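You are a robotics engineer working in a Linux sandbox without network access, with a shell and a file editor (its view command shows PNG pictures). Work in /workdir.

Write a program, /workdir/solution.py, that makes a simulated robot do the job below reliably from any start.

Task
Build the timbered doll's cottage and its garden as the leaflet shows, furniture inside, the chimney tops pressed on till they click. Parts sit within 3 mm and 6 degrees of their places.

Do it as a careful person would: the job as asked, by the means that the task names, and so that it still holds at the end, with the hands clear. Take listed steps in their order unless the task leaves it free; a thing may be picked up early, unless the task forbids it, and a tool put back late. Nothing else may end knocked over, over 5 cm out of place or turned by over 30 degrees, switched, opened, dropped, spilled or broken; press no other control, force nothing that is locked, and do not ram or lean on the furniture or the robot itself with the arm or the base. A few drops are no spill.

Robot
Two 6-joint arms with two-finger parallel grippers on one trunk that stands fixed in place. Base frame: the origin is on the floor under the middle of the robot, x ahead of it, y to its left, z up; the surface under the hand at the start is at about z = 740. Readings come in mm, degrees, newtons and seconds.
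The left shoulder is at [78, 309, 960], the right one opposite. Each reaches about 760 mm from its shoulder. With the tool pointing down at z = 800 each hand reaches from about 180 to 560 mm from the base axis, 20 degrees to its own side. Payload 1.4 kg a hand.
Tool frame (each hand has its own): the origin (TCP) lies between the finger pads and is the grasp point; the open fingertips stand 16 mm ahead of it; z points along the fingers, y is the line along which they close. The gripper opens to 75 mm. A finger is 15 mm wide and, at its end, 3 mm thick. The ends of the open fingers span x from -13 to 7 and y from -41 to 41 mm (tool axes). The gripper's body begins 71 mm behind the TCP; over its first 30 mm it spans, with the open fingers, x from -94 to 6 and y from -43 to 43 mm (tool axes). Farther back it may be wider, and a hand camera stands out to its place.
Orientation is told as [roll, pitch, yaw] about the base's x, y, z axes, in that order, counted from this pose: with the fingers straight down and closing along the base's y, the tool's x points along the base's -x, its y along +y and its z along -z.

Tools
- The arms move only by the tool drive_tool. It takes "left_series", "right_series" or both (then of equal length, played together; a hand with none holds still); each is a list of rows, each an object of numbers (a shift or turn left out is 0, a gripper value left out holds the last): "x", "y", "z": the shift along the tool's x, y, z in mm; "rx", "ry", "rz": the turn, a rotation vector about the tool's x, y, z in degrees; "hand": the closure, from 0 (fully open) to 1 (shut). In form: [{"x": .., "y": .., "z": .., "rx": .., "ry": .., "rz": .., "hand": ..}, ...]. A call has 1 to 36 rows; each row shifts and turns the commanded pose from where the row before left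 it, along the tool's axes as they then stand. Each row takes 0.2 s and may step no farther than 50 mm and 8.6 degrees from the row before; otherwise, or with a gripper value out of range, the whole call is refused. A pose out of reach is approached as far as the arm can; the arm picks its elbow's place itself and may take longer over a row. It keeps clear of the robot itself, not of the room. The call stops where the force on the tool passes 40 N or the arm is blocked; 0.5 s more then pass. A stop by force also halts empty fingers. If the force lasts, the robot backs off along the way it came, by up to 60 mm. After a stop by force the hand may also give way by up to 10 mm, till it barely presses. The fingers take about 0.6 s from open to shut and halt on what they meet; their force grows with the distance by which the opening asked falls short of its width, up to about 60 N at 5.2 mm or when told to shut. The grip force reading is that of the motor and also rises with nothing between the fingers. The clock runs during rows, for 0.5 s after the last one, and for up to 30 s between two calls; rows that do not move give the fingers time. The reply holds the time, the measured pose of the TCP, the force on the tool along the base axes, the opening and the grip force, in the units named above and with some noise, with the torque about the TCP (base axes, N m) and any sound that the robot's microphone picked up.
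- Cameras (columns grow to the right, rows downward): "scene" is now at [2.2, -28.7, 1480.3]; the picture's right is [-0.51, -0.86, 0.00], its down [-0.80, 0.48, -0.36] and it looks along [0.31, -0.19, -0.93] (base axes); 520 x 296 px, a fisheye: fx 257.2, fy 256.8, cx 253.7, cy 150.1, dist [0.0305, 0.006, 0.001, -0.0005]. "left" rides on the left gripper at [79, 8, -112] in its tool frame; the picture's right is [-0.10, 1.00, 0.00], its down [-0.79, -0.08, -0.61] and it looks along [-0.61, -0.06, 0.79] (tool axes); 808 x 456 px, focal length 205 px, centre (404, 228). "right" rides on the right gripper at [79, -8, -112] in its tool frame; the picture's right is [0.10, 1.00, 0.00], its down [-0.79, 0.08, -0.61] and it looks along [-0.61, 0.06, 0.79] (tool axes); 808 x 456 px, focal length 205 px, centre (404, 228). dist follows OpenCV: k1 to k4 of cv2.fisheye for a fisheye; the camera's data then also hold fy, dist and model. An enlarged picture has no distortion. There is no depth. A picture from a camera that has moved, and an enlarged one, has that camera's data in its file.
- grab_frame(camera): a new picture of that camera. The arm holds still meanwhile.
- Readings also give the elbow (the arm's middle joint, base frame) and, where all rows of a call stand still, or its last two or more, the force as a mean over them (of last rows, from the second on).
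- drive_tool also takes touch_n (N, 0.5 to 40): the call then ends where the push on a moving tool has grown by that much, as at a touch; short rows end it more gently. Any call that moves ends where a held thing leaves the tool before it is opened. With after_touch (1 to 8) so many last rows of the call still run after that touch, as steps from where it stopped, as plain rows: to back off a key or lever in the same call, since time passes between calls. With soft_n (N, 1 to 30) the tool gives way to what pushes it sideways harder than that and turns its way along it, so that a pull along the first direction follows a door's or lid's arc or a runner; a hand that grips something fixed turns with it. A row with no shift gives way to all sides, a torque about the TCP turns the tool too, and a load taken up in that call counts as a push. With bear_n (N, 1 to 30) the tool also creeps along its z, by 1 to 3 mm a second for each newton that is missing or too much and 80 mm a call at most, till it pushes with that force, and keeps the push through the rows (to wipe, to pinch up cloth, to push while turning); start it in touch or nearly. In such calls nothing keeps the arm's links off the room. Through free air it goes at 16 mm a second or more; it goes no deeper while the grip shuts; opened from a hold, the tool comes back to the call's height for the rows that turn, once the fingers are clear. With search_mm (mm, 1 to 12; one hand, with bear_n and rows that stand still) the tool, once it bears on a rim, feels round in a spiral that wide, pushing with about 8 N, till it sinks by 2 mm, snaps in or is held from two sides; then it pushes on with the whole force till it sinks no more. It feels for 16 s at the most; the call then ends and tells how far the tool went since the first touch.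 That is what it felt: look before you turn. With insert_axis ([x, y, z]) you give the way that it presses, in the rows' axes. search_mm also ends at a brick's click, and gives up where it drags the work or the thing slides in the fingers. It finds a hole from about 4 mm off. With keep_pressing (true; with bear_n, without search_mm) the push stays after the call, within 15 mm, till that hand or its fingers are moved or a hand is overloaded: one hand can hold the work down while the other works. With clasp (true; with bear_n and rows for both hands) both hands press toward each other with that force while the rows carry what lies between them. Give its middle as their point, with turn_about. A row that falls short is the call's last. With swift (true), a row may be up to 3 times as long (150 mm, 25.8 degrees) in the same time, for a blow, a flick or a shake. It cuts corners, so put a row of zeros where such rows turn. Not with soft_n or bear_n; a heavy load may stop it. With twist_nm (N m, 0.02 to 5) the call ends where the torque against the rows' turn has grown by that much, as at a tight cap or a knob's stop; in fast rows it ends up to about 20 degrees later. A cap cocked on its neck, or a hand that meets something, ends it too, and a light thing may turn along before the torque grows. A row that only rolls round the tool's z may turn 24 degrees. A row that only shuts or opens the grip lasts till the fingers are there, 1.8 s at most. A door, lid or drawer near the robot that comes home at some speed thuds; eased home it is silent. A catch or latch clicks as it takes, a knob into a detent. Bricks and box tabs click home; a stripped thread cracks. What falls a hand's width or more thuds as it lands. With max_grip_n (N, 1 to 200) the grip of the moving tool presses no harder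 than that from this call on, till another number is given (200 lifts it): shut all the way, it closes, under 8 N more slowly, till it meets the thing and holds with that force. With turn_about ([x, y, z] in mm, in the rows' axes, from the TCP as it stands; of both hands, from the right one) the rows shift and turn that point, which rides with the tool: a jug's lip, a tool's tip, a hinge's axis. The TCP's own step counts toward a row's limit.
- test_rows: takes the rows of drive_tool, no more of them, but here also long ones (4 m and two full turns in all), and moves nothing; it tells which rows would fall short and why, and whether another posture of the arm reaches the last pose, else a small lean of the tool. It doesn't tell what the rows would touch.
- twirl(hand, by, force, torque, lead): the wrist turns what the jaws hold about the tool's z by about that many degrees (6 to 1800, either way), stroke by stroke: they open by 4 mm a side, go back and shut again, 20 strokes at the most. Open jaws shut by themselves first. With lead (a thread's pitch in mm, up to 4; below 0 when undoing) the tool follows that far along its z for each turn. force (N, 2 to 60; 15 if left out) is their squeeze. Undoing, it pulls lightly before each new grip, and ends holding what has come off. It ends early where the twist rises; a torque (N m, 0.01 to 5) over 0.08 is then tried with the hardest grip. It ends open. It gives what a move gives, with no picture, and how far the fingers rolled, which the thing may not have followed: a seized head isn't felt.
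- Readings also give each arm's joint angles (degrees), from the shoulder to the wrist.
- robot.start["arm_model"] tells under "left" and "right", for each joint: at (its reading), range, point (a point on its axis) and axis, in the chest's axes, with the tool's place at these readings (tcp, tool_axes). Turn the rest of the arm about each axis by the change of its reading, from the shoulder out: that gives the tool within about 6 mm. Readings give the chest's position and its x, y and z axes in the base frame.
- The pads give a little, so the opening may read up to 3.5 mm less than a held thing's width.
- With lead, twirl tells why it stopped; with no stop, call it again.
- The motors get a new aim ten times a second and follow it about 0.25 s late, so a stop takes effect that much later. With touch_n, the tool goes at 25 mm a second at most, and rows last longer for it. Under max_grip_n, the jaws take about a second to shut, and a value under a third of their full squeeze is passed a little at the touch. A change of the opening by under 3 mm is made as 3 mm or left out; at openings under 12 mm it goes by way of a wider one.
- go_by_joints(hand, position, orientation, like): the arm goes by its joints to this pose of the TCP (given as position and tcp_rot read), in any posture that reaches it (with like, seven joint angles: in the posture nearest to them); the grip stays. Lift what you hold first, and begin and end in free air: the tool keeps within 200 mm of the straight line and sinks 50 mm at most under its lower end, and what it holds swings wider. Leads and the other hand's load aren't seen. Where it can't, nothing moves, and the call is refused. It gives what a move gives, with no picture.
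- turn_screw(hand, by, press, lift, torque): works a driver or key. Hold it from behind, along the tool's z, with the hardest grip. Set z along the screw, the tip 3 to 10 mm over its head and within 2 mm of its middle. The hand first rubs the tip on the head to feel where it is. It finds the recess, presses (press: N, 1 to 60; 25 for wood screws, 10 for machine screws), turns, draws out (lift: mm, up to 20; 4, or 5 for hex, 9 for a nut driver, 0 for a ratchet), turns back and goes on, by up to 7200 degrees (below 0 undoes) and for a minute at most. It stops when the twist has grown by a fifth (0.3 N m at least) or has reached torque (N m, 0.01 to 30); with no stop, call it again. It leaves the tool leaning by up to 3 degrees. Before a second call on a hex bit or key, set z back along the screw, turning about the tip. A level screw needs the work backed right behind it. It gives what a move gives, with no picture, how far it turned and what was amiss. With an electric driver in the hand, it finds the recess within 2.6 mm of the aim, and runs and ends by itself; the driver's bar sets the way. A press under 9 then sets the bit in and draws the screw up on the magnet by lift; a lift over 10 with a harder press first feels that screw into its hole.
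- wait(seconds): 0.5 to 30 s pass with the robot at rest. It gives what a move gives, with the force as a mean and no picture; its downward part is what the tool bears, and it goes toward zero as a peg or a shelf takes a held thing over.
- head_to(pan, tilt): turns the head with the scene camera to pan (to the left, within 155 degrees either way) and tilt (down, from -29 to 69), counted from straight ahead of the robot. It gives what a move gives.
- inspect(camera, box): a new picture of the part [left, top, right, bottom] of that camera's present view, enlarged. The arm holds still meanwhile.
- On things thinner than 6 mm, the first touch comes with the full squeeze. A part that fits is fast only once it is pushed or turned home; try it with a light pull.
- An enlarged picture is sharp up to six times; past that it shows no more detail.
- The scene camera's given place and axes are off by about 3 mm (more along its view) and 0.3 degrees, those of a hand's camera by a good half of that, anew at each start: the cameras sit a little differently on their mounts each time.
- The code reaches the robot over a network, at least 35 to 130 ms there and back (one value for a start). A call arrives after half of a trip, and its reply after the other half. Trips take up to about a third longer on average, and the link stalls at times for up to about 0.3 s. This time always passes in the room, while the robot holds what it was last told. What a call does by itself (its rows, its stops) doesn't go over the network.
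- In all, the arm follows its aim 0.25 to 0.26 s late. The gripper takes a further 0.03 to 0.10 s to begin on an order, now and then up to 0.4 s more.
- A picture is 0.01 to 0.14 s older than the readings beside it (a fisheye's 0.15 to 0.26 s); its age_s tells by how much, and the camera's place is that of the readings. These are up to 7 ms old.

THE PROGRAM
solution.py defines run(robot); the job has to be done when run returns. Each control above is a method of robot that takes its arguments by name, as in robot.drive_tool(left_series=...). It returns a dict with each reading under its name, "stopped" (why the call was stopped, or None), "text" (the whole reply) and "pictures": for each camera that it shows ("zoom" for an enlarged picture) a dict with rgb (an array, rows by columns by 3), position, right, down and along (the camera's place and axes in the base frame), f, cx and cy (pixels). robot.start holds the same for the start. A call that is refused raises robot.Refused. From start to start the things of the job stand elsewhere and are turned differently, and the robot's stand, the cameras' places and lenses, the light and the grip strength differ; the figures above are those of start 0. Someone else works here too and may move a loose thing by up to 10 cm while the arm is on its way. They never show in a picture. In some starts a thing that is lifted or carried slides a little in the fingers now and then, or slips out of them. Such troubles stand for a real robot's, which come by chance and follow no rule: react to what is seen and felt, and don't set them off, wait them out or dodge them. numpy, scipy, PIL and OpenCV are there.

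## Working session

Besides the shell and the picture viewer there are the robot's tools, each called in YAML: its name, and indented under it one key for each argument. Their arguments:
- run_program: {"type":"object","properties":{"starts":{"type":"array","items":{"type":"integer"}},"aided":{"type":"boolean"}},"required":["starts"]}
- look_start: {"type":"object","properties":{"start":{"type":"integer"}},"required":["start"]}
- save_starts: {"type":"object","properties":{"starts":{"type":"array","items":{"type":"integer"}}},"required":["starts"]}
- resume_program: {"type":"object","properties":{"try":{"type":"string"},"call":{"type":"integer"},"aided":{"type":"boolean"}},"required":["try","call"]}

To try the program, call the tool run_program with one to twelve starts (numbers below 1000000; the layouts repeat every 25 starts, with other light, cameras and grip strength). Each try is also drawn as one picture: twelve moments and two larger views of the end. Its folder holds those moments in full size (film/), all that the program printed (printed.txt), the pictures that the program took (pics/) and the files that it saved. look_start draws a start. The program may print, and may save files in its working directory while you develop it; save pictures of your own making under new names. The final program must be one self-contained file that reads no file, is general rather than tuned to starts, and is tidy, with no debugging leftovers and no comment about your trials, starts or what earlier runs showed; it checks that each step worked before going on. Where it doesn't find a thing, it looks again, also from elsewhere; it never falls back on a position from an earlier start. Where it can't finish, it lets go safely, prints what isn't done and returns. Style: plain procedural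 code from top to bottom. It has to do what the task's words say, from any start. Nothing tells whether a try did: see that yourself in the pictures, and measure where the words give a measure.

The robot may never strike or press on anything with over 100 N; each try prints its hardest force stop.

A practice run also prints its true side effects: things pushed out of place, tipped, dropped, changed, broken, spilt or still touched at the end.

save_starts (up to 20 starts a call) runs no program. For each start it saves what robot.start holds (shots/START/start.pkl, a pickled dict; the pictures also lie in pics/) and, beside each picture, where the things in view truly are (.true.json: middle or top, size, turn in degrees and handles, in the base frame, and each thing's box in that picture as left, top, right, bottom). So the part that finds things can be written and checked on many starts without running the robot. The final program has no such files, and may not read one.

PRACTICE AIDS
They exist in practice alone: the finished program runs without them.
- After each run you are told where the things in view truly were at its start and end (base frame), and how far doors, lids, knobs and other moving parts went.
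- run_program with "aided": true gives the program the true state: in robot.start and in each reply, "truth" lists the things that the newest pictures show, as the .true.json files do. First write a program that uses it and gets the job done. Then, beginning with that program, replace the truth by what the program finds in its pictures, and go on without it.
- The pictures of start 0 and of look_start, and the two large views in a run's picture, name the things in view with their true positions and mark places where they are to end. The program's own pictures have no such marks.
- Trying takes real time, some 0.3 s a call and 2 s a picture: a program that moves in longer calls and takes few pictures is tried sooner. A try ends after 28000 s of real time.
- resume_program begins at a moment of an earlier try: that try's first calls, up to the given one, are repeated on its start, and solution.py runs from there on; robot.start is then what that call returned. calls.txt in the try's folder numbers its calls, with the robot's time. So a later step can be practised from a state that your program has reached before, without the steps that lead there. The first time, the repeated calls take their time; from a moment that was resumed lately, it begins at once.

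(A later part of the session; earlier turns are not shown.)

```bash
cd /workdir && cat src/i_work.py
```

```text
# ---------------------------------------------------------------------------
# Taking, passing and fitting parts
# ---------------------------------------------------------------------------

FIRM, MILD, LIGHT = 200, 22, 8  # limits of the grip's force


def nearest_variant(kind, T, like):
    """The pose that puts a part where T does and is most like the pose like."""
    if not kind["turns"]:
        R = T[:3, :3].T @ like[:3, :3]
        return T @ flat_pose(0, 0, 0, np.degrees(np.arctan2(R[1, 0] - R[0, 1], R[0, 0] + R[1, 1])))
    return min(variants(kind, T), key=lambda variant: gap(variant, like)[1])


def foot_errors(kind, T, goal):
    """How far the corners of a part's underside are beside their places at the most, and how far above them."""
    points = kind["shape"]["points"]
    foot = box_corners(points[points[:, 2] < 3].min(0), points[points[:, 2] < 3].max(0)) * [1, 1, 0] * bool(kind["turns"])
    errors = apply(T, foot) - apply(goal, foot)
    return np.linalg.norm(errors[:, :2], axis=1).max(), errors[:, 2].max()


def opening_for(job, part, hand, tool, width):
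    """How wide the fingers may be opened around a part without meeting anything, be it beneath them or beside them."""
    around = surroundings(job, hand, [part])
    rooms = {extra: np.array([clearance(around, finger_points(shifted(tool, up * Z), width + extra), 3) for up in (0, 2.5)])
             for extra in (12, 9, 6)}
    return next(width + extra for extra, room in rooms.items() if (room > rooms[6] - 0.3).all())


def holds(job, part):
    return job["arms"][part["hand"]]["width"] > max(part["width"] - 4.5, 0.6)


def note_held(job, part, hand, leg, tool):
    """Notes that a hand has shut on a part, having aimed for the pose tool."""
    slide = twist_between(np.eye(4), inverse(tool) @ tool_of(job["arms"][hand])) * [1, 0, 1, 0, 1, 0]
    job["arms"][hand]["held"] = part
    part.update({"hand": hand, "T": None, "in hand": inverse(leg["G"] @ nudged(np.eye(4), slide)), "width": leg["width"],
                 "pad": leg["pad"], "expected": leg["expected"], "likeness": 0.7})


def note_free(job, part, T):
    part.update({"seen at": part_pose(job, part)[:3, 3], "T": T, "examined": False})
    job["arms"][part["hand"]]["held"], part["hand"] = None, None


def close_on(job, hand, tool, width, newtons=FIRM, slant=0):
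    """Slides the open fingers over a part to the true pose tool, and shuts them; tells whether they hold it."""
    arm, job["handled"] = job["arms"][hand], True
    approach(job, hand, backed(tool, BACK_OFF + 6), backed(tool, 20))
    for tolerance in (1.2, 1.5, 1.8, 4):
        error = approach(job, hand, backed(tool, 16), tool)
        DEBUG("   close_on", error[:3], np.degrees(error[3:]))
        if "out of reach" in job["reply"]["text"] and np.linalg.norm(error[:3]) > 3:
            break
        if np.linalg.norm(error[:3]) < tolerance:
            set_opening(job, hand, 0, max_grip_n=newtons)
            DEBUG("   grip", arm["width"], width, job["reply"][hand + "_grasp_force"])
            return max(width - 4.5, 0.6) < arm["width"] < width + 2 + slant / 2
    return False


def lift(job, hand, rise, **options):
    """Raises the tool straight up, and then further from the shoulder."""
    arm, tool = job["arms"][hand], tool_of(job["arms"][hand])
    aims = aims_through(arm, line(tool, shifted(tool, rise * Z), 7)) if rise else [arm["aim"]]
    q = solve_joints(arm, aims[-1])[0]
    drive(job, hand, aims + eased(arm, q, q - [0, 3.5, 0, 0, 0, 0], 30), still=0, **options)


def withdraw(job, hand, opening):
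    """Opens the fingers and draws them back."""
    tool = tool_of(job["arms"][hand])
    set_opening(job, hand, opening)
    glide(job, hand, line(tool, shifted(backed(tool, BACK_OFF), 3 * Z), 7))


def grasp(job, part, leg):
    """Shuts a hand on a part, unless a last look shows that it does not lie as was thought; tells whether it is held."""
    hand, kind, thought = leg["hand"], KINDS[part["kind"]], part["T"]
    slant = abs(leg["lean"] + leg["skew"])
    opening = opening_for(job, part, hand, leg["tool"], leg["width"] + abs(leg["lean"]) / 3 + abs(leg["skew"]) / 2)
    part["tried"].append((hand, leg["tool"]))
    arrive(job, hand, backed(leg["tool"], BACK_OFF), opening)
    take_stock(job, hand, corners_of(kind, thought, 90), part)
    view, bodies = look(job, hand, corners_of(kind, thought, 8)), scenery(job, [part])
    T, _, found = fit_near(kind, [view], bodies, thought, spread((1.5, 1.5, 0.5), (1, 1, 2.5)))
    DEBUG("   last look %.2f" % found, twist_between(thought, T)[:3], np.degrees(twist_between(thought, T)[3:]))
    DEBUG_view(view, bodies, dict(part, T=T), "take")
    if not is_there(kind, T, [view], bodies, found) or gap(T, thought)[0] > 5 or gap(T, thought)[1] > 8:
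        part["doubted"] = not part["doubted"]
        if part["doubted"]:
            part["examined"] = False
            return False
        # It has just been found there again, so this camera is at fault.
        T = thought
    part.update({"T": T, "doubted": False})
    # Slanted pads would wrench a part that stands in a slot, so they hold it lightly till it is out.
    tool = T @ inverse(thought) @ leg["tool"]
    if not close_on(job, hand, tool, leg["width"], LIGHT if leg["lean"] else MILD if slant else FIRM, slant):
        part["examined"] = False
        withdraw(job, hand, opening)
        return False
    note_held(job, part, hand, leg, tool)
    return True


def work_loose(job, hand):
    """Pulls gently at a part that slanted pads may have wedged in its slot, and sways it; tells whether it has come out."""
    arm = job["arms"][hand]
    start, risen = tool_of(arm), 0
    across = unit(start[:3, 1] * [1, 1, 0])
    for sway in (1, 1.5, 2, 2.5, 3, 3, 3.5, 3.5, 4, 4):
        forces = [2.5 * Z + sway * np.sin(angle) * across for angle in np.linspace(0, 2 * np.pi, 13)[1:]]
        drive(job, hand, [aim_for(arm, shifted(start, risen * Z), force, -1) for force in forces], still=0)
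        risen = tool_of(arm)[2, 3] - start[2, 3]
        DEBUG("   swayed", sway, tool_of(arm)[:3, 3] - start[:3, 3], arm["width"])
        if risen > 14:
            return True
    return False


def take(job, part, leg):
    if not grasp(job, part, leg):
        return
    hand, slant = leg["hand"], leg["lean"] or leg["skew"]
    free = not slant or work_loose(job, hand)
    if free:
        lift(job, hand, rise_at(part, part_pose(job, part)) - 14 * bool(slant))
    if not free or slant and is_astray(job["arms"][hand], 35, 8):
        let_go(job, part)
    elif slant:
        set_opening(job, hand, 0, max_grip_n=FIRM)
        DEBUG("   tightened", job["arms"][hand]["width"], job["reply"][hand + "_grasp_force"])


def nudge(job, part):
    """Pushes a part that cannot be gripped where it lies towards a better place."""
    hand = nearer_hand(job, part["T"][1, 3])
    plan = plan_nudge(job, part, hand)
    if plan is None:
        raise Mishap(f"the {part['kind']} cannot be got at")
    tool, shift = plan
    DEBUG(part["kind"], "nudge", hand, part["T"][:3, 3], shift, tool[:3, 2])
    arrive(job, hand, shifted(tool, 30 * Z), 0)
    for _ in range(3):
        approach(job, hand, shifted(tool, 34 * Z), shifted(tool, 14 * Z), 0.7)
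    approach(job, hand, shifted(tool, 18 * Z), tool)
    part.update({"T": shifted(part["T"], shift / 2), "examined": False})
    job["handled"] = True
    glide(job, hand, line(tool, shifted(tool, shift), 5))
    DEBUG("   nudged", (tool_of(job["arms"][hand]) - tool)[:3, 3], job["arms"][hand]["force"])
    lift(job, hand, 30)


def find_in_hand(job, part, views, bodies):
    """Where a part that has slid or swung between the pads may be now."""
    kind, pinch, dice = KINDS[part["kind"]], tool_of(job["arms"][part["hand"]]) @ pose(9 * Z), job["dice"]
    views = [weigh(view, bodies, 4) for view in views]

    def vary(trials, step):
        moves = np.tile(np.eye(4), (len(trials), 1, 1))
        moves[:, :3, :3] = Rotation.from_rotvec(dice.normal(0, 0.25 * step, (len(trials), 1)) * Y).as_matrix()
        moves[:, [0, 2], 3] = dice.normal(0, 3.5 * step, (len(trials), 2))
        return pinch @ moves @ inverse(pinch) @ trials

    seeds = vary(np.tile(part_pose(job, part), (1500, 1, 1)), 2.5)
    return climb(seeds, lambda trials: support_for(kind, trials, views)[0], vary)[0][0]


def is_pinched(job, part, T):
    """Whether a part at T would have anything between the pads."""
    x, y, z = apply(inverse(tool_of(job["arms"][part["hand"]])) @ T, KINDS[part["kind"]]["skin"]).T
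    between = y[(np.abs(z) < 16) & (x < FINGER_FRONT) & (x > np.interp(z, *np.array(FINGER)[::-1, :2].T))]
    return len(between) > 0 and abs(between.max() + between.min()) < 5


def measure_held(job, part, hands, points=np.zeros((0, 3))):
    """Finds how a held part sits in the hand, from views that also take in points; returns the views."""
    kind, T = KINDS[part["kind"]], part_pose(job, part)
    if not holds(job, part):
        raise Mishap(f"the {part['kind']} has slipped out")
    views, bodies = [look(job, hand, np.r_[corners_of(kind, T), points]) for hand in hands], scenery(job, [part])
    seen, cov, found = fit_near(kind, views, bodies, T, spread(2, 2))
    if found < 0.8 * part["likeness"] or not is_there(kind, seen, views, bodies, found):
        wider = [look(job, hand, np.r_[corners_of(kind, T, 25), points]) for hand in hands]
        guess = fit_part(kind, wider, bodies, find_in_hand(job, part, wider, bodies), spread(2, 3), (14, 8, 5, 3))[0]
        again = fit_part(kind, views, bodies, guess, spread(2, 2), (8, 5, 3, 2))
        DEBUG("   searched in hand %.2f -> %.2f" % (found, again[2]), gap(seen, again[0]))
        if again[2] > max(found + 0.1, 0.45) and is_pinched(job, part, again[0]) and is_there(kind, again[0], views, bodies, again[2]):
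            seen, cov, found = again
    DEBUG("   held %.2f" % found, ["%.2f" % v["found"] for v in views], twist_between(T, seen)[:3], np.degrees(twist_between(T, seen)[3:]), "sd", np.sqrt(np.diag(cov))[:3])
    DEBUG_view(views, bodies, dict(part, T=seen), "held")
    if found < 0.3:
        raise Mishap(f"the {part['kind']} cannot be made out in the hand")
    part.update({"in hand": inverse(tool_of(job["arms"][part["hand"]])) @ seen, "likeness": found})
    return views


def let_go(job, part):
    hand = part["hand"]
    relax(job, hand)
    opening = opening_for(job, part, hand, tool_of(job["arms"][hand]), part["width"])
    note_free(job, part, part_pose(job, part))
    withdraw(job, hand, opening)


def stand_up(job, part, lean, hands):
    """Loosens the grip on a panel that leans in the mouths of its grooves, and nudges it upright so that it slides down."""
    hand, kind, T = part["hand"], KINDS[part["kind"]], part_pose(job, part)
    arm, pad, goal = job["arms"][hand], apply(T, part["pad"]), nearest_variant(kind, part["goal"], T)
    tool, slack = tool_of(arm), 4 + 10 * np.tan(np.radians(abs(lean) + 8))
    wrist = apply(tool, WRIST)
    axis = np.cross(pad - wrist, -unit(T[:3, 2] * [1, 1, 0]))

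    def swung(start, distance):
        return turned(start, turn(axis, np.degrees(distance / np.linalg.norm(axis))), wrist)

    relax(job, hand)
    note_free(job, part, T)
    set_opening(job, hand, part["width"] + 2 * slack)
    for further in (-1, 2, 5):
        glide(job, hand, line(tool_of(arm), swung(tool, part["pad"][2] * np.sin(np.radians(abs(lean))) + slack + further), 1.5), still=4)
        # The finger may have pinned it part way down.
        relax(job, hand)
        glide(job, hand, line(tool_of(arm), swung(tool_of(arm), -5), 2), still=2)
        views = [look(job, watcher, corners_of(kind, goal, 8)) for watcher in hands]
        seen, _, found = fit_part(kind, views, scenery(job, [part]), goal, spread(1, 1), (5, 3, 2))
        DEBUG("   nudged", further, "found %.2f" % found, gap(seen, goal))
        if found > 0.55 and gap(seen, goal)[0] < 2:
            break
    withdraw(job, hand, part["width"] + 2 * slack + 3)


def set_down(job, part, leg, blindly=False):
    """Puts a held part on the mat, to be taken anew."""
    hand = part["hand"]
    arm = job["arms"][hand]
    arrive(job, hand, shifted(leg["tool"], 18 * Z))
    if not blindly:
        measure_held(job, part, [hand])
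    tool = leg["T"] @ inverse(part["in hand"])
    if gap(tool, leg["tool"])[0] > 6 or gap(tool, leg["tool"])[1] > 8:
        return
    approach(job, hand, shifted(tool, 24 * Z), shifted(tool, 6 * Z))
    drive(job, hand, [aim_for(arm, T) for T in line(shifted(tool, 6 * Z), tool, 3)] + [aim_for(arm, tool, -2 * Z)])
    let_go(job, part)
    part["T"] = leg["T"]
    lift(job, hand, 0)


def hand_over(job, part, leg):
    """Passes a held part to the other hand."""
    giver, taker = part["hand"], other_hand(part["hand"])
    thought, width = part["in hand"], part["width"]
    park(job, taker)
    travel(job, giver, joints_for(job["arms"][giver], leg["T"] @ inverse(thought)))
    grip = leg["turn"] @ leg["G"]
    travel(job, taker, joints_for(job["arms"][taker], backed(part_pose(job, part) @ grip, STAND_OFF)), leg["width"] + 12)
    approach(job, taker, backed(part_pose(job, part) @ grip, STAND_OFF - 3), backed(part_pose(job, part) @ grip, 45), 0.9)
    measure_held(job, part, [taker, giver])
    if gap(thought, part["in hand"])[0] > 4 or gap(thought, part["in hand"])[1] > 6:
        return
    tool = part_pose(job, part) @ grip
    if not close_on(job, taker, tool, leg["width"]):
        withdraw(job, taker, leg["width"] + 12)
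        return
    job["arms"][giver]["held"] = None
    note_held(job, part, taker, leg, tool)
    withdraw(job, giver, width + 12)
    glide(job, giver, line(tool_of(job["arms"][giver]), backed(tool_of(job["arms"][giver]), 30), 15), still=0)
    park(job, giver)


def call_watcher(job, hand, part, points):
    """Brings the other hand's camera to see a part, by points, from another side than a hand's own; returns the hands that see.

    A turned part shows well enough from straight across, where the fingers hide less of it.
    """
    helper, arm = other_hand(hand), job["arms"][hand]
    own = unit(((tool_of(arm) @ arm["mount"])[:3, 3] - points.mean(0)) * [1, 1, not KINDS[part["kind"]]["turns"]])
    return [hand] + [helper] * go_to_view(job, helper, points, lambda sides: 4 * (sides @ own) ** 2 + 2.5 * sides[:, 2] ** 2, subject=part)


def measure_bearer(job, part, views):
    """Measures how the part sits that is to take this one."""
    bearer = bearer_of(job, part)
    if bearer:
        T, _, found = fit_near(KINDS[bearer["kind"]], views, scenery(job, [bearer]), bearer["T"], spread(0.8, 0.5))
        DEBUG("   bearer %.2f" % found, twist_between(bearer["goal"], T)[:3], np.degrees(twist_between(bearer["goal"], T)[3:]))
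        if found < 0.2 and bearer["kind"] == "chimney":
            bearer.update({"done": False, "examined": False})
            raise Mishap(f"the {bearer['kind']} is not in its place")
        bearer["T"] = T if found > 0.4 else bearer["T"]


def fit_in(job, part, leg):
    """Lowers a held part into its place, guided by the cameras, and lets it go."""
    hand, kind, depth = part["hand"], KINDS[part["kind"]], part["depth"]
    arm, lean = job["arms"][hand], turn(np.cross(leg["tool"][:3, 1], Z), leg["lean"])

    def place(sunk):
        goal = nearest_variant(kind, goal_of(job, part), leg["T"])
        return pose(goal[:3, 3] + (depth - sunk) * Z, lean @ goal[:3, :3])

    def tool(sunk):
        return place(sunk) @ inverse(part["in hand"])

    def measure():
        measure_bearer(job, part, measure_held(job, part, hands, mouth))

    def errors(sunk):
        return foot_errors(kind, part_pose(job, part), place(sunk))

    def lower(start, end, newtons):
        aims = [aim_for(arm, T) for T in line(tool(start), tool(end), 4)]
        drive(job, hand, aims + [aim_for(arm, tool(end), -Z * newtons * share) for share in (0.5, 1)])
        DEBUG("   lowered to", end, "errors %.2f %.2f" % errors(end), arm["force"])

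    planned, mouth = tool(0), corners_of(kind, place(0), 6) * [1, 1, 0] + (place(0)[2, 3] + 2) * Z
    part["tried"].append((hand, planned))
    arrive(job, hand, tool(-12))
    hands = call_watcher(job, hand, part, np.r_[mouth, corners_of(kind, place(-4), 0) if kind["turns"] else spots_on(kind, place(-12))])
    measure()
    if gap(planned, tool(0))[0] > 6 or gap(planned, tool(0))[1] > 7:
        return
    first, loose = min(leg["sunk"], 8), leg["lean"] or part["kind"] == "pot"
    for attempt in range(12):
        for rehearsal in range(6):
            approach(job, hand, tool(-4 - RUN_UP), tool(-4))
            DEBUG("   hover %.2f %.2f" % errors(-4))
            if errors(-4)[0] < 0.5 + 0.1 * rehearsal and abs(errors(-4)[1]) < 3:
                break
        measure()
        DEBUG("   aligned %.2f %.2f" % errors(-4))
        if errors(-4)[0] < 0.9 + 0.05 * attempt:
            lower(-4, first, 1 if leg["lean"] else 3)
            if part["kind"] != "pot":
                measure()
            DEBUG("   entered %.2f %.2f" % errors(first))
            if errors(first)[1] < (first - 2.5 if loose else 1.3 + 0.25 * (first - 3)):
                break
    else:
        lift(job, hand, 15)
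        raise Mishap(f"the {part['kind']} does not go in")
    if leg["sunk"] > first:
        lower(first, leg["sunk"], 3)
    if leg["lean"]:
        stand_up(job, part, leg["lean"], hands)
    else:
        let_go(job, part)
    check_placed(job, part, hands)
    lift(job, hand, 0)


def check_placed(job, part, hands):
    """Measures how a part that was let go sits, and marks it done if that is well."""
    kind, bodies, left_at = KINDS[part["kind"]], scenery(job, [part]), part["T"]
    goal = nearest_variant(kind, goal_of(job, part), left_at)
    part.update({"T": goal, "examined": False})
    views = [look(job, hand, np.r_[corners_of(kind, goal, 8), corners_of(kind, left_at, 8)]) for hand in hands]
    T, _, found = fit_near(kind, views, bodies, goal, spread(2, 2))
    if found < 0.6:
        fits = [fit_part(kind, views, bodies, guess, spread(2, 2), (14, 8, 5, 3, 2)) for guess in line(goal, left_at, 6)]
        T, _, found = max(fits + [(T, None, found + 0.05)], key=lambda result: result[2])
    DEBUG("   placed %.2f off %.2f angle %.2f" % (found, *gap(T, nearest_variant(kind, goal, T))), T[:3, 3] - part["goal"][:3, 3])
    DEBUG_view(views, bodies, dict(part, T=T), "placed")
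    if is_there(kind, T, views, bodies, found):
        part.update({"T": T, "examined": True})
        part["done"] = is_home(job, part)


def is_home(job, part):
    """Whether a part sits well in its place. A pot has to click first."""
    if part["T"] is None or part["kind"] == "pot" or not part["tried"]:
        return False
    off, angle = gap(part["T"], nearest_variant(KINDS[part["kind"]], goal_of(job, part), part["T"]))
    # The chimney and its pots will share the roof's error.
    return angle < 3.5 and off < (min(1.3 + 0.15 * len(part["tried"]), 2.2) if part["kind"] == "roof" else 2)


def needs_pressing(job, part):
    """Whether a part is a pot that stands on its peg."""
    if part["kind"] != "pot" or part["hand"] or part["T"] is None:
        return False
    beside, above = foot_errors(KINDS["pot"], part["T"], goal_of(job, part))
    return beside < 2.5 and above < 5 and part["T"][2, 2] > 0.97


def pressing_grip(job, part):
    """The way to take a standing pot in which the arm is stiffest against a push down, or None."""
    kind, grounds, options = KINDS[part["kind"]], widened(ground_of(job, [part])), []
    grips = grips_of(kind)
    for hand, arm in job["arms"].items():
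        for angle in range(0, 360, 15):
            # The fingers have to stay clear of the chimney's cap as the pot sinks.
            stance = stances(arm, grips, shifted(part["T"] @ flat_pose(0, 0, 0, angle), -4.5 * Z)[None], 25, grounds)
            stance["tool"] = pose(4.5 * Z) @ stance["tool"]
            cost = stance["cost"] + grips["cost"] + 2 * bad_luck(part, hand, stance["tool"])
            for k in np.argsort(cost)[:min(4, np.isfinite(cost).sum())]:
                give = gap(aim_for(arm, stance["tool"][k]), aim_for(arm, stance["tool"][k], -10 * Z))[0] / 10
                options.append((cost[k] + 2 * give, {**some_of(stance, k), **some_of(grips, k), "hand": hand, "expected": -np.inf}))
    options.sort(key=lambda option: option[0])
    DEBUG("pot press", [(round(c, 1), leg["hand"], round(angle_between(leg["tool"][:3, 2], -Z))) for c, leg in options[:4]])
    return next((leg for _, leg in options if arm_fits(job, part, leg["hand"], leg["tool"])), None)


def bear_down(job, hand, tool, newtons):
    """Pushes straight down at a true pose and steers against drift; returns the tool's error.

    What the joints give behind their motors shows as a sinking that the tool does not share.
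    Across the ridge, a chimney under load holds the tool in place by itself.
    """
    arm = job["arms"][hand]
    drive(job, hand, [aim_for(arm, tool, -Z * newtons)], still=0)
    give = twist_between(tool_of(arm), tool_of(arm, -Z * newtons))[:3]
    error = twist_between(tool_of(arm), tool)[:3]
    error -= np.clip(error[2] / give[2], 0, 1.3) * give
    arm["bias"][:2] += 0.7 * error[:2] * [newtons < 7, 1]
    DEBUG("   pressed", newtons, -error, "give", give, "bias", arm["bias"][:2], "F", arm["force"], job["clicks"])
    return error


def measure_stack(job, hands):
    """Measures the roof and the chimney; returns how far the chimney leans across the ridge, and both have slid along it."""
    roof, chimney = stack = [part for part in job["parts"] if part["kind"] in ("roof", "chimney")]
    views = [look(job, hand, np.r_[corners_of(KINDS["roof"], roof["T"], 20), np.zeros((1, 3))]) for hand in hands]
    for part in stack:
        T, _, found = fit_near(KINDS[part["kind"]], views, scenery(job, [part]), part["T"], spread((1, 2, 0.4), 0.5))
        DEBUG("   stack", part["kind"], "%.2f" % found, ["%.2f" % v["found"] for v in views], twist_between(part["goal"], T)[:3], np.degrees(twist_between(part["goal"], T)[3:]))
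        DEBUG_view(views, scenery(job, [part]), dict(part, T=T), "stack")
        part["T"] = T if found > 0.4 else part["T"]
    for pot in job["parts"]:
        if pot["clicked"] and not pot["hand"]:
            pot["T"] = goal_of(job, pot)
    return np.array([chimney["T"][0, 3] - roof["T"][0, 3], np.mean([part["T"][1, 3] - part["goal"][1, 3] for part in stack]), 0])


def face_stack(job, hand):
    """Brings a hand's camera to see the roof and the chimney from across the ridge; tells whether it could."""
    return go_to_view(job, hand, box_corners((-45, -85, ROOF_Z), (45, 85, CAP_Z)), lambda sides: 4 * sides[:, 1] ** 2 + 2 * sides[:, 2] ** 2)


def press_on(job, part):
    """Presses a held pot down harder and harder till it clicks, and eases off again."""
    hand, clicks = part["hand"], job["clicks"]
    tool = tool_of(job["arms"][hand])
    try:
        for newtons in range(2, 30, 2):
            error = bear_down(job, hand, tool, newtons)
            if job["clicks"] > clicks or np.linalg.norm(error[:2]) > 6 or error[2] > 8:
                break
        for newtons in [*range(newtons - 3, 3, -3), 3, 2, 1]:
            bear_down(job, hand, tool, newtons)
    finally:
        part["clicked"] = job["clicks"] > clicks


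def centre_stack(job, hand, hands):
    """With a pot in a hand's fingers, eases the chimney upright and the roof along its ridge into its place."""
    for _ in range(4):
        beside = measure_stack(job, hands)
        if np.abs(beside).max() < 1.1:
            break
        tool = shifted(tool_of(job["arms"][hand]), -np.clip(beside, -4, 4))
        any(np.abs(bear_down(job, hand, tool, 2)[:2]).max() < 0.45 for _ in range(6))


def stack_allowance(pot):
    """How far the roof and the chimney may be beside their places; it grows with the tries to better that."""
    return min(1.3 + 0.12 * len(pot["tried"]), 2.3)


def press_home(job, part):
    """Takes hold of a pot on its peg, makes it click, and sets right what that has shifted."""
    leg = pressing_grip(job, part)
    if leg is None:
        raise Mishap("no way to press on the pot")
    if not grasp(job, part, leg):
        return
    hand, helper = leg["hand"], other_hand(leg["hand"])
    arm, hands = job["arms"][hand], [hand]
    bias = arm["bias"].copy()
    DEBUG_save(job, "held")
    try:
        if not part["clicked"]:
            press_on(job, part)
        hands += [helper] * face_stack(job, helper)
        centre_stack(job, hand, hands)
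    except Mishap as mishap:
        print(f"pressing the pot: {mishap}")
    arm["bias"] = bias
    let_go(job, part)
    beside = measure_stack(job, hands)
    if part["clicked"]:
        part.update({"examined": True, "done": np.abs(beside).max() < stack_allowance(part)})
    else:
        check_placed(job, part, hands)
    lift(job, hand, 0)


def review_stack(job):
    """Checks that the work in the garden has not shifted the roof; if it has, returns a pot by which to set it right."""
    pot = min((part for part in job["parts"] if part["clicked"]), key=lambda part: part["rounds"])
    follow_kit(job)
    for hand in HANDS:
        park(job, other_hand(hand))
        if face_stack(job, hand):
            pot["done"] = abs(measure_stack(job, [hand])[1]) < stack_allowance(pot) + 0.2
            break
    return None if pot["done"] else pot
```

```bash
cd /workdir && for s in 62 66 87; do echo "== $s"; grep -n -B9 -A12 "pot: the right arm was stopped" runs/060_start$s/log.txt | cut -c1-200 | head -34; done
```

```text
== 62
836-1180    pressed 4 [ 0.52  0.36 -0.98] give [0.48 0.55 1.6 ] bias [1.14 2.95] F [-4.8 -2.3  3.4] 0
837-1181    pressed 6 [ 0.57  1.44 -1.31] give [0.71 0.83 2.4 ] bias [0.75 1.94] F [-5.7 -3.3  4.4] 0
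838-1182    pressed 8 [ 1.34  2.28 -1.31] give [0.95 1.11 3.22] bias [0.75 0.34] F [-1.1  0.2  6.2] 0
839-1183    pressed 10 [ 1.57  3.02 -1.39] give [1.18 1.39 4.03] bias [ 0.75 -1.77] F [-5.3 -1.5  8.6] 0
840-1184    pressed 12 [ 1.79  3.54 -1.1 ] give [1.42 1.67 4.85] bias [ 0.75 -4.25] F [ 3.6  0.6 13.1] 0
841-1185    pressed 14 [ 1.84  4.15 -1.52] give [1.65 1.95 5.66] bias [ 0.75 -7.15] F [-0.3  1.2 13.2] 0
842-1186    pressed 16 [ 1.2   4.38 -2.17] give [1.89 2.23 6.47] bias [  0.75 -10.22] F [-0.8 -0.6 14.8] 0
843-1187    pressed 18 [ 0.98  3.95 -2.42] give [2.07 2.53 7.28] bias [  0.75 -12.98] F [-0.7 -0.1 17.2] 0
844-1188    REPLY right stopped in row 1 (right hand): the arm was blocked; the commanded pose is now the measured one ['stopped in row 1 (right hand): the arm was blocked; the commanded pose is now t
845:1188 PRINT pressing the pot: the right arm was stopped: stopped in row 1 (right hand): the arm was blocked; the commanded pose is now the measured one
846-1192    stack roof 0.67 ['0.97'] [1.29 3.03 0.5 ] [ 0.18 -0.06  0.29]
847-1192    stack chimney 0.92 ['0.97'] [ 1.71  3.87 -0.19] [  0.15  -0.04 178.75]
848-1193    placed 0.74 off 1.87 angle 0.35 [1.53 3.63 1.62]
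849-1194 pot press [(np.float64(21.5), 'right', 50), (np.float64(21.6), 'right', 90), (np.float64(21.6), 'right', 80), (np.float64(21.6), 'right', 90)]
850-1199    last look 0.89 [-0.49  0.03 -0.15] [-0.28 -0.11  0.06]
851-1201    close_on [ 2.67 -2.8   5.05] [ 0.13 -0.4  -0.11]
852-1202    close_on [ 1.55 -0.61  5.33] [ 0.06 -0.29 -0.07]
853-1203    close_on [-1.06 -2.44  0.68] [-0.31  0.3  -0.09]
854-1204    close_on [1.99 1.43 3.62] [ 0.3  -0.42 -0.08]
855-1214        371 q 1.35 shown 1.36 found 0.43 [  1.34 -33.54 183.45] [ 0.   -0.01 -1.  ] -175
856-1214        417 q 1.53 shown 1.33 found 0.51 [  1.35 -33.81 168.12] [-0. -0.  1.] -172
857-1214        316 q 1.25 shown 1.25 found 0.39 [  1.51 -29.61 171.01] [-0.02 -0.01  1.  ] -142
== 66
560- 825    pressed 8 [-0.07  1.6  -1.86] give [0.37 1.07 2.46] bias [0.71 0.62] F [-8.3 -2.8  5.9] 0
561- 826    pressed 10 [ 0.14  2.17 -2.18] give [0.46 1.34 3.08] bias [ 0.71 -0.9 ] F [-4.  -1.5  9.1] 0
562- 827    pressed 12 [-0.06  2.43 -2.39] give [0.55 1.61 3.69] bias [ 0.71 -2.6 ] F [-4.4 -2.  11.1] 0
563- 828    pressed 14 [ 0.24  3.65 -2.45] give [0.63 1.89 4.33] bias [ 0.71 -5.16] F [-0.6  0.2 14.6] 0
564- 829    pressed 16 [-1.    3.67 -3.31] give [0.71 2.16 4.92] bias [ 0.71 -7.73] F [-7.  -1.8 14.4] 0
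565- 830    pressed 18 [-0.76  3.6  -2.97] give [0.8  2.43 5.55] bias [  0.71 -10.25] F [ 1.   1.  19.4] 0
566- 831    pressed 20 [-1.95  3.57 -4.06] give [0.87 2.72 6.16] bias [  0.71 -12.76] F [-1.2  1.5 20.9] 0
567- 832    pressed 22 [-2.68  3.06 -4.93] give [0.93 3.01 6.74] bias [  0.71 -14.9 ] F [-1.9  1.1 22. ] 0
568- 833    REPLY right stopped in row 1 (right hand): the arm was blocked; the commanded pose is now the measured one ['heard: snap', 'stopped in row 1 (right hand): the arm was blocked; the commande
569: 833 PRINT pressing the pot: the right arm was stopped: stopped in row 1 (right hand): the arm was blocked; the commanded pose is now the measured one
570- 837    stack roof 0.71 ['0.54'] [1.47 2.28 0.58] [ 0.26 -0.03 -0.3 ]
571- 837    stack chimney 0.69 ['0.54'] [0.87 2.76 0.04] [ -0.    -0.25 179.55]
572- 838 pot press [(np.float64(20.2), 'right', 60), (np.float64(20.4), 'right', 60), (np.float64(20.4), 'right', 60), (np.float64(20.4), 'right', 50)]
573- 843    last look 0.94 [-1.89  1.24  0.39] [ 0.19  0.36 -0.07]
574- 845    close_on [ 2.66 -0.74  4.5 ] [0.2  0.35 0.23]
575- 846    close_on [ 0.25 -2.27 -0.89] [-0.04  0.28 -0.43]
576- 847    close_on [ 0.66 -0.26 -3.42] [-0.18  0.19  0.1 ]
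577- 848    close_on [ 0.53 -1.12 -1.9 ] [-0.32  0.12 -0.06]
578- 849    grip 10.5 12 54.2
579- 849 SAVED held clock 1636 real 2207 cpu 347
580- 854    stack roof 0.79 ['1.00', '0.67'] [0.82 3.57 0.86] [ 0.37 -0.49  0.22]
581- 854    stack chimney 0.73 ['1.00', '0.67'] [1.57 2.75 0.78] [  0.48   0.23 179.62]
== 87
1150-1622    pressed 2 [ 0.67  0.45 -0.  ] give [0.28 0.29 0.87] bias [1.23 1.81] F [ 0.  -0.5  1.7] 0
1151-1623    pressed 4 [ 1.    1.55 -0.  ] give [0.56 0.58 1.75] bias [0.53 0.72] F [-0.7 -1.5  4.4] 0
1152-1624    pressed 6 [ 2.26  2.66 -0.  ] give [0.84 0.87 2.64] bias [-1.05 -1.14] F [2.5 0.9 7.4] 0
1153-1625    pressed 8 [ 2.63  3.24 -0.39] give [1.14 1.16 3.55] bias [-1.05 -3.41] F [ 3.   0.9 10. ] 0
1154-1626    pressed 10 [ 2.93  4.17 -0.44] give [1.42 1.45 4.44] bias [-1.05 -6.33] F [ 1.4  0.6 12.5] 0
1155-1627    pressed 12 [ 3.04  4.23 -0.14] give [1.71 1.74 5.34] bias [-1.05 -9.28] F [ 0.3  0.2 12.1] 0
1156-1628    pressed 14 [ 2.64  3.68 -0.3 ] give [1.98 2.04 6.23] bias [ -1.05 -11.86] F [-1.3  0.  13.9] 0
1157-1629    pressed 16 [ 2.46  3.71 -0.23] give [2.26 2.34 7.11] bias [ -1.05 -14.46] F [ 1.5  0.4 16.4] 0
1158-1630    REPLY right stopped in row 1 (right hand): the arm was blocked; the commanded pose is now the measured one ['stopped in row 1 (right hand): the arm was blocked; the commanded pose is now 
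1159:1630 PRINT pressing the pot: the right arm was stopped: stopped in row 1 (right hand): the arm was blocked; the commanded pose is now the measured one
1160-1634    stack roof 0.70 ['0.90'] [1.73 3.19 0.75] [ 0.22 -0.07  0.22]
1161-1634    stack chimney 0.90 ['0.90'] [ 2.13  4.19 -0.05] [  0.31  -0.11 179.72]
1162-1635    placed 0.70 off 2.10 angle 0.60 [2.27 4.18 2.06]
1163-1636 pot press [(np.float64(21.0), 'right', 80), (np.float64(21.1), 'right', 80), (np.float64(21.3), 'right', 81), (np.float64(21.3), 'right', 81)]
1164-1641    last look 0.78 [-0.39 -2.02 -0.16] [-0.25  0.04 -0.12]
1165-1643    close_on [4.08 0.59 2.89] [ 0.59 -0.32 -0.14]
1166-1644    close_on [1.85 0.84 2.19] [ 0.45 -0.04  0.  ]
1167-1645    close_on [-0.23 -1.16 -1.24] [-0.14  0.12 -0.18]
1168-1646    grip 10.4 12 52.4
1169-1646 SAVED held clock 3332 real 3360 cpu 501
1170-1647    pressed 2 [ 0.47  0.89 -0.  ] give [ 0.11 -0.09  0.85] bias [ 4.75 -1.03] F [-3.6 -3.3  2.4] 0
1171-1648    pressed 4 [ 1.13  1.92 -0.01] give [ 0.22 -0.18  1.71] bias [ 3.96 -2.37] F [-1.9 -1.7  3.7] 0
```

```bash
cd /workdir && awk '$1>=664 && $1<=830' runs/060_start87/log.txt | cut -c1-190 | head -120
```

```text
 665    placed 0.83 off 0.20 angle 0.36 [ 0.    0.2  -0.03]
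 666 SAVED side wall clock 1429 real 1555 cpu 238
 666 door take left w4.0 tilt 30 lean 0 skew -6 total 9.7 at [-18. 320.   0.] then goal tilt 30 lean 0 cost 3.3 sunk 25
 671    last look 0.74 [ 0.01 -0.05  0.18] [-0.14  0.03 -0.01]
 673    close_on [ 2.08 -0.89  2.08] [-0.28 -0.64  0.22]
 674    close_on [-2.58 -0.06 -2.92] [-0.1   0.49 -0.05]
 675    close_on [ 1.59 -0.8   1.98] [-0.27 -0.54  0.  ]
 676    close_on [-0.9  -0.4  -0.29] [-0.16  0.13 -0.08]
 677    grip 4.0 4.0 22.8
 678    swayed 1 [-0.19  0.62  1.08] 3.8
 679    swayed 1.5 [-0.41  0.99  1.53] 3.8
 680    swayed 2 [-0.53  1.07  2.42] 3.6
 681    swayed 2.5 [0.12 0.97 3.31] 3.6
 682    swayed 3 [0.16 0.3  4.2 ] 3.6
 683    swayed 3 [0.55 0.28 5.53] 3.6
 684    swayed 3.5 [-0.65  0.43  5.66] 3.6
 685    swayed 3.5 [-0.78  0.87  6.03] 3.6
 686    swayed 4 [-0.97  1.07  6.39] 3.6
 687    swayed 4 [0.   1.21 7.6 ] 3.6
 697        1917 q 0.92 shown 2.22 found 0.98 [-18.45 320.2   -0.  ] [-0. -0.  1.] -180
 697        1929 q 0.92 shown 1.92 found 0.98 [-18.4  320.2    0.03] [0. 0. 1.] -0
 697    examined door 2 (np.float64(7.1830409188348066), np.float64(3.20500957983193))
 697 door take left w4.0 tilt 30 lean 0 skew -6 total 11.0 at [-18. 320.  -0.] then goal tilt 30 lean 0 cost 3.4 sunk 25
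 702    last look 0.70 [-0.89  0.1   0.12] [-0.02  0.99 -0.01]
 704    close_on [-0.48  4.11 -0.11] [0.09 0.29 0.55]
 705    close_on [0.01 2.23 0.21] [0.02 0.07 0.18]
 706    close_on [-1.14  0.62 -0.73] [-0.01  0.15  0.03]
 707    grip 3.8 4.0 22.6
 708    swayed 1 [-0.24  0.37  1.64] 3.6
 709    swayed 1.5 [-0.82  0.25  1.77] 3.6
 710    swayed 2 [-0.46  0.5   2.73] 3.6
 711    swayed 2.5 [-0.52  0.92  3.78] 3.6
 712    swayed 3 [-0.66  0.97  3.86] 3.6
 713    swayed 3 [-0.61  0.95  4.86] 3.6
 714    swayed 3.5 [-0.9   1.13  5.16] 3.6
 715    swayed 3.5 [-0.67  0.88  5.34] 3.6
 716    swayed 4 [-1.11  1.6   5.88] 3.6
 717    swayed 4 [-0.95  1.55  6.82] 3.6
 726        2025 q 0.95 shown 1.96 found 0.97 [-18.36 320.47   0.  ] [0. 0. 1.] -1
 726        2023 q 0.95 shown 1.96 found 0.97 [-18.35 320.49   0.01] [0. 0. 1.] -1
 726    examined door 2 (np.float64(6.035756256294785), np.float64(2.2784937454814704))
 726 door take left w4.0 tilt 40 lean 0 skew -6 total 9.6 at [-18. 320.   0.] then goal tilt 40 lean 0 cost 3.1 sunk 25
 731    last look 0.79 [-0.23  0.07  0.14] [-0.05  0.33  0.1 ]
 733    close_on [-0.61  2.23  0.05] [-0.03  0.26  0.27]
 734    close_on [-0.58  1.8  -1.25] [-0.04  0.3   0.1 ]
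 735    close_on [-1.08  1.08 -2.68] [-0.06  0.18  0.19]
 736    close_on [-0.49 -0.64 -0.33] [-0.06  0.03  0.17]
 737    grip 4.1 4.0 22.9
 738    swayed 1 [-0.7   0.59  1.04] 4.0
 739    swayed 1.5 [-0.86  0.97  1.87] 4.0
 740    swayed 2 [-0.8   0.61  2.63] 4.0
 741    swayed 2.5 [-1.22  0.95  3.4 ] 3.8
 742    swayed 3 [-0.69  0.51  3.51] 3.8
 743    swayed 3 [-0.06  0.52  4.69] 3.8
 744    swayed 3.5 [-1.12  0.83  4.34] 3.8
 745    swayed 3.5 [-0.32  0.74  4.78] 3.8
 746    swayed 4 [-0.73  0.75  5.38] 3.8
 747    swayed 4 [-0.57  1.27  6.03] 3.8
 756        1992 q 0.97 shown 1.89 found 0.97 [-18.26 320.38   0.01] [0.04 0.   1.  ] -0
 756        1997 q 0.97 shown 1.89 found 0.96 [-18.25 320.38   0.03] [0.04 0.   1.  ] -0
 756    examined door 2 (np.float64(5.204725053335715), np.float64(3.104810860331996))
 756 door take left w4.0 tilt 40 lean 0 skew -6 total 9.9 at [-18. 320.   0.] then goal tilt 40 lean 0 cost 3.1 sunk 25
 761    last look 0.76 [-0.07  0.87  0.15] [0.73 0.17 0.09]
 763    close_on [1.03 3.25 0.65] [-0.05 -0.28  0.21]
 764    close_on [-1.06  2.09 -0.4 ] [-0.18 -0.01  0.17]
 765    close_on [1.75 0.41 4.85] [-0.26 -0.48  0.1 ]
 766    close_on [ 1.18 -1.49  5.35] [-0.26 -0.53  0.23]
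 774        1930 q 0.94 shown 1.88 found 0.99 [-18.3  320.4    0.03] [0.04 0.   1.  ] 0
 774        1934 q 0.94 shown 1.88 found 0.99 [-18.29 320.41   0.04] [0.04 0.   1.  ] 0
 774    examined door 2 (np.float64(0.8624640288419219), np.float64(0.7908065869323565))
 774 door take left w4.0 tilt 30 lean 0 skew -3 total 10.1 at [-18. 320.   0.] then goal tilt 30 lean 0 cost 3.3 sunk 25
 779    last look 0.63 [-0.62  0.32  0.12] [ 0.08  0.77 -0.1 ]
 781    close_on [-1.02  3.65 -2.07] [-0.08  0.29  0.51]
 782    close_on [-2.25  2.67 -1.65] [-0.07  0.41  0.19]
 783    close_on [-1.59 -1.17 -1.23] [-0.09  0.1   0.08]
 784    close_on [ 2.47 -1.81  3.44] [-0.21 -0.5  -0.21]
 792        562 q 0.43 shown 1.83 found 0.37 [-17.72 320.03  10.55] [ 0.17 -0.05  0.98] 0
 792        858 q 0.58 shown 1.76 found 0.91 [-18.27 320.27   0.12] [0.04 0.   1.  ] 0
 792    examined door 2 (np.float64(0.7920795707464028), np.float64(0.7909614790002557))
 792 door take left w4.0 tilt 30 lean 0 skew -6 total 10.2 at [-18. 320.   0.] then goal tilt 30 lean 0 cost 2.9 sunk 25
 797    last look 0.73 [0.08 0.03 0.24] [-0.14  0.04 -0.05]
 799    close_on [-1.3   4.51 -1.79] [-0.03  0.19  0.3 ]
 800    close_on [1.71 1.14 3.69] [-0.15 -0.41  0.28]
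 801    close_on [ 0.9  -0.31  1.21] [-0.17 -0.14  0.1 ]
 802    grip 4.0 4.0 23.3
 803    swayed 1 [0.31 0.69 2.22] 3.8
 804    swayed 1.5 [-0.08  0.76  3.22] 3.8
 805    swayed 2 [-0.82  0.77  3.95] 3.8
 806    swayed 2.5 [0.22 0.92 5.51] 3.8
 807    swayed 3 [-0.1   1.04  6.11] 3.8
 808    swayed 3 [0.05 0.96 7.05] 3.8
 809    swayed 3.5 [-0.    1.22  7.6 ] 3.8
 810    swayed 3.5 [-0.25  1.15  8.71] 3.8
 811    swayed 4 [-0.28  1.18  9.22] 3.8
 812    swayed 4 [-0.62  1.37 10.09] 3.8
 821        1855 q 0.94 shown 1.81 found 0.99 [-18.17 320.14   0.02] [0.04 0.   1.  ] -0
 821        1859 q 0.94 shown 1.81 found 0.99 [-18.15 320.13   0.04] [0.04 0.   1.  ] -0
 821    examined door 2 (np.float64(9.187206671717355), np.float64(4.581263586418856))
 821 door take left w4.0 tilt 50 lean 0 skew -3 total 10.2 at [-18. 320.   0.] then goal tilt 50 lean 0 cost 4.0 sunk 25
 827    last look 0.85 [0.17 0.36 0.13] [ 0.07 -0.09  0.08]
 829    close_on [0.82 2.64 3.79] [-0.09 -0.07  0.05]
 830    close_on [-0.1   2.05  1.16] [-0.09 -0.04  0.16]
```

```bash
cd /workdir && awk '$1>=1160 && $1<=1470' runs/060_start87/log.txt | grep -v hover | cut -c1-170 | head -130
```

```text
1160 SAVED gable clock 2428 real 2516 cpu 369
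1167        38668 q 1.77 shown 1.56 found 0.82 [   2.87 -357.72   -0.12] [-0.06 -0.05  1.  ] -107
1167        36430 q 1.68 shown 1.59 found 0.64 [   2.82 -357.7    -0.05] [0.06 0.05 1.  ] 73
1167        38680 q 1.77 shown 1.57 found 0.81 [   2.89 -357.74   -0.16] [-0.06 -0.05  1.  ] -107
1167        36452 q 1.68 shown 1.59 found 0.63 [   2.83 -357.73   -0.09] [0.06 0.05 1.  ] 73
1167        38627 q 1.77 shown 1.56 found 0.78 [   2.84 -357.69   -0.02] [-0.06 -0.05  1.  ] -107
1167    examined roof 2 (np.float64(1.2669229640901882), np.float64(0.08311233203380336))
1167 roof take right w8.0 tilt 67 lean 0 skew 0 total 9.1 at [   3. -358.   -0.] then goal tilt 70 lean 0 cost 5.2 sunk 6
1172    last look 0.37 [ 0.48 -0.65 -0.34] [0.08 0.09 0.33]
1174    close_on [ 1.   -5.58  0.27] [-0.16  0.09 -0.13]
1175    close_on [ 1.34 -2.65 -0.23] [-0.27  0.06  0.01]
1176    close_on [-0.93 -0.71  1.02] [-0.29 -0.13 -0.03]
1177    grip 7.0 8.0 53.0
1178 roof goal  tilt 70 lean 0 cost 5.1 sunk 6
1178 SAVED held clock 2469 real 2560 cpu 377
1186    held 0.62 ['0.73', '0.97'] [-1.67 -1.01  0.47] [ 0.83 -0.33  1.13] sd [0.3  0.26 0.24]
1194    held 0.62 ['0.72', '0.96'] [-0.58  0.07  0.03] [ 0.24  0.09 -0.02] sd [0.38 0.25 0.31]
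1194    aligned 0.94 -2.18
1202    held 0.63 ['0.71', '0.96'] [-0.15  0.06  0.04] [ 0.08 -0.05  0.19] sd [0.42 0.26 0.35]
1202    aligned 1.04 -2.85
1210    held 0.60 ['0.62', '0.96'] [ 0.66 -0.46  0.04] [-0.26  0.05 -0.44] sd [0.38 0.26 0.35]
1210    aligned 2.96 -3.80
1218    held 0.61 ['0.69', '0.96'] [ 0.53  1.74 -0.4 ] [-0.56  0.14 -0.45] sd [0.37 0.18 0.29]
1218    aligned 3.12 2.17
1225    held 0.64 ['0.66', '0.96'] [-0.8  -1.56  0.78] [ 0.88 -0.18  0.74] sd [0.36 0.24 0.29]
1225    aligned 2.52 1.93
1232    held 0.64 ['0.68', '0.96'] [ 0.13 -0.24 -0.54] [ 0.04 -0.08  0.09] sd [0.35 0.25 0.29]
1232    aligned 0.68 -1.35
1233    lowered to 6 errors 4.05 1.14 [3.2 0.7 4.2]
1235    held 0.64 ['0.60', '0.95'] [0.09 0.8  0.9 ] [-0.08  0.31 -0.27] sd [0.44 0.26 0.45]
1235    entered 4.43 2.06
1243    held 0.62 ['0.70', '0.96'] [-0.26 -0.88 -0.34] [ 0.28 -0.21  0.23] sd [0.33 0.24 0.27]
1243    aligned 1.83 1.34
1248    held 0.60 ['0.65', '0.97'] [ 0.3  -0.23 -0.07] [-0.43  0.05 -0.43] sd [0.36 0.25 0.3 ]
1248    aligned 1.28 -0.71
1256    held 0.60 ['0.66', '0.94'] [-0.91  0.6   0.43] [ 0.9  -0.06  0.86] sd [0.43 0.27 0.39]
1256    aligned 3.44 -4.09
1264    held 0.61 ['0.72', '0.96'] [ 2.08  0.55 -1.21] [-1.55  0.34 -1.48] sd [0.29 0.18 0.24]
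1264    aligned 4.58 3.69
1271    held 0.67 ['0.68', '0.95'] [-1.31 -0.85  0.72] [ 0.89 -0.32  0.9 ] sd [0.33 0.25 0.28]
1271    aligned 3.48 1.75
1278    held 0.63 ['0.66', '0.96'] [-0.23  0.16 -0.29] [ 0.09 -0.11  0.2 ] sd [0.36 0.24 0.28]
1278    aligned 0.30 -0.22
1279    lowered to 6 errors 1.69 1.57 [-6.8 -2.4  2.2]
1281    held 0.61 ['0.58', '0.96'] [0.11 1.11 1.56] [-0.16  0.26  0.23] sd [0.4  0.26 0.39]
1281    entered 3.04 3.21
1282 PRINT advance: the roof does not go in
1282 roof goal  tilt 69 lean 0 cost 5.4 sunk 6
1282 SAVED held clock 2664 real 2799 cpu 411
1288    held 0.59 ['0.68', '0.97'] [ 0.11 -1.46 -1.31] [ 0.24 -0.14 -0.1 ] sd [0.34 0.24 0.28]
1296    held 0.59 ['0.71', '0.97'] [ 1.98  0.17 -0.76] [-0.95  0.67 -1.15] sd [0.25 0.18 0.21]
1296    aligned 4.92 8.06
1304    held 0.68 ['0.66', '0.95'] [-1.84  0.18  0.61] [ 0.72 -0.69  0.81] sd [0.33 0.24 0.27]
1304    aligned 3.22 1.66
1312    held 0.61 ['0.62', '0.96'] [-0.64  0.33  0.26] [0.19 0.01 0.57] sd [0.38 0.27 0.34]
1312    aligned 1.88 -1.24
1317    held 0.61 ['0.67', '0.96'] [ 0.3  -0.13 -0.03] [ 0.05 -0.   -0.27] sd [0.36 0.25 0.29]
1317    aligned 0.69 -0.74
1318    lowered to 6 errors 1.44 1.74 [ 1.9 -0.2  3.5]
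1320    held 0.58 ['0.62', '0.95'] [0.18 0.36 0.5 ] [-0.16  0.11 -0.39] sd [0.42 0.27 0.42]
1320    entered 2.12 2.44
1328    held 0.61 ['0.69', '0.96'] [-0.09 -0.58 -0.58] [ 0.11 -0.14  0.18] sd [0.38 0.25 0.33]
1328    aligned 2.96 -3.52
1334    held 0.61 ['0.68', '0.96'] [-0.32 -0.14  0.14] [ 0.3  -0.06  0.47] sd [0.36 0.24 0.28]
1334    aligned 1.44 2.68
1342    held 0.59 ['0.66', '0.96'] [ 0.2   0.38 -0.16] [-0.43  0.17 -0.2 ] sd [0.35 0.24 0.27]
1342    aligned 4.13 5.28
1350    held 0.59 ['0.63', '0.95'] [-0.54  0.4   0.3 ] [ 0.19 -0.02  0.24] sd [0.41 0.26 0.36]
1350    aligned 2.14 -1.54
1358    held 0.58 ['0.65', '0.95'] [ 0.64 -0.82 -0.26] [ 0.02 -0.09 -0.5 ] sd [0.41 0.25 0.36]
1358    aligned 2.10 -4.84
1366    held 0.61 ['0.64', '0.96'] [ 1.37  0.92 -0.62] [-0.93  0.35 -0.97] sd [0.3  0.18 0.24]
1366    aligned 4.89 4.99
1374    held 0.62 ['0.71', '0.96'] [ 0.05 -0.17  0.2 ] [ 0.08 -0.09  0.04] sd [0.29 0.19 0.23]
1374    aligned 1.46 6.98
1382    held 0.62 ['0.64', '0.94'] [-1.25 -0.79 -0.12] [ 0.71 -0.23  0.94] sd [0.41 0.25 0.37]
1382    aligned 2.45 -2.75
1383 PRINT advance: the roof does not go in
1383 roof table (put away)
1402        35192 q 1.58 shown 1.77 found 0.83 [-180.22 -335.66   81.49] [ 0. -1. -0.] 9
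1402        33757 q 1.51 shown 1.86 found 0.67 [-180.3  -335.79   82.03] [-0.  1. -0.] -171
1402        33762 q 1.51 shown 1.86 found 0.67 [-180.3  -335.79   82.04] [-0.  1. -0.] -171
1402        35200 q 1.58 shown 1.77 found 0.82 [-180.22 -335.65   81.52] [ 0. -1. -0.] 9
1402        35202 q 1.58 shown 1.77 found 0.80 [-180.25 -335.65   81.49] [ 0. -1.  0.] 9
1402    examined roof 2 (np.float64(3.9004368266591114), np.float64(0.9144964434504436))
1402 roof take right w20.0 tilt 30 lean 0 skew 0 total 6.3 at [-180. -336.   81.] then goal tilt 60 lean 0 cost 3.0 sunk 6
1408    last look 0.82 [ 0.31 -0.25  0.3 ] [-0.14 -0.    0.34]
1410    close_on [-0.72 -0.36 -1.61] [-0.35  0.3   0.1 ]
1411    close_on [-0.43 -0.05  0.33] [-0.19 -0.09  0.24]
1412    grip 19.3 20.0 53.2
1413 roof hand  
1413 SAVED held clock 2926 real 3031 cpu 442
1420    held 0.68 ['1.00', '0.97'] [-0.15  0.51 -1.21] [0.01 0.22 0.22] sd [0.14 0.23 0.16]
1422    close_on [ 1.6  -2.08  4.59] [-0.32 -0.52 -0.3 ]
1423    close_on [ 1.9  -1.06  4.26] [-0.07 -0.65  0.03]
1424    close_on [1.59 0.53 2.14] [ 0.08 -0.35  0.12]
1425    close_on [ 0.99  0.25 -0.2 ] [-0.06 -0.03  0.04]
1426    grip 7.0 8.0 53.0
1430 roof goal  tilt 80 lean 0 cost 6.4 sunk 6
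1430 SAVED held clock 2965 real 3054 cpu 444
1438    held 0.77 ['1.00', '0.94'] [ 0.69 -1.64 -0.03] [-0.34  0.09  0.08] sd [0.3  0.24 0.2 ]
1446    held 0.77 ['0.91', '0.92'] [ 0.03 -0.24  0.39] [-0.09  0.03 -0.05] sd [0.3  0.24 0.25]
1446    aligned 1.92 0.94
1454    held 0.77 ['0.89', '0.92'] [-0.94 -0.02 -0.32] [ 0.04 -0.12 -0.04] sd [0.28 0.24 0.23]
1454    aligned 2.64 0.59
1458    held 0.66 ['0.94', '0.93'] [0.04 0.23 0.16] [-0.07 -0.02 -0.24] sd [0.31 0.19 0.23]
1458    aligned 0.53 0.75
1459    lowered to 6 errors 0.46 -0.39 [-5.5 -0.2  4. ]
1461    held 0.71 ['0.96', '0.92'] [ 0.88 -0.82  0.65] [-0.01  0.13  0.29] sd [0.3  0.23 0.32]
1461    entered 1.42 0.41
1467    placed 0.71 off 1.44 angle 0.43 [ 0.41 -1.09  0.85]
1468 SAVED roof clock 3027 real 3113 cpu 453
```

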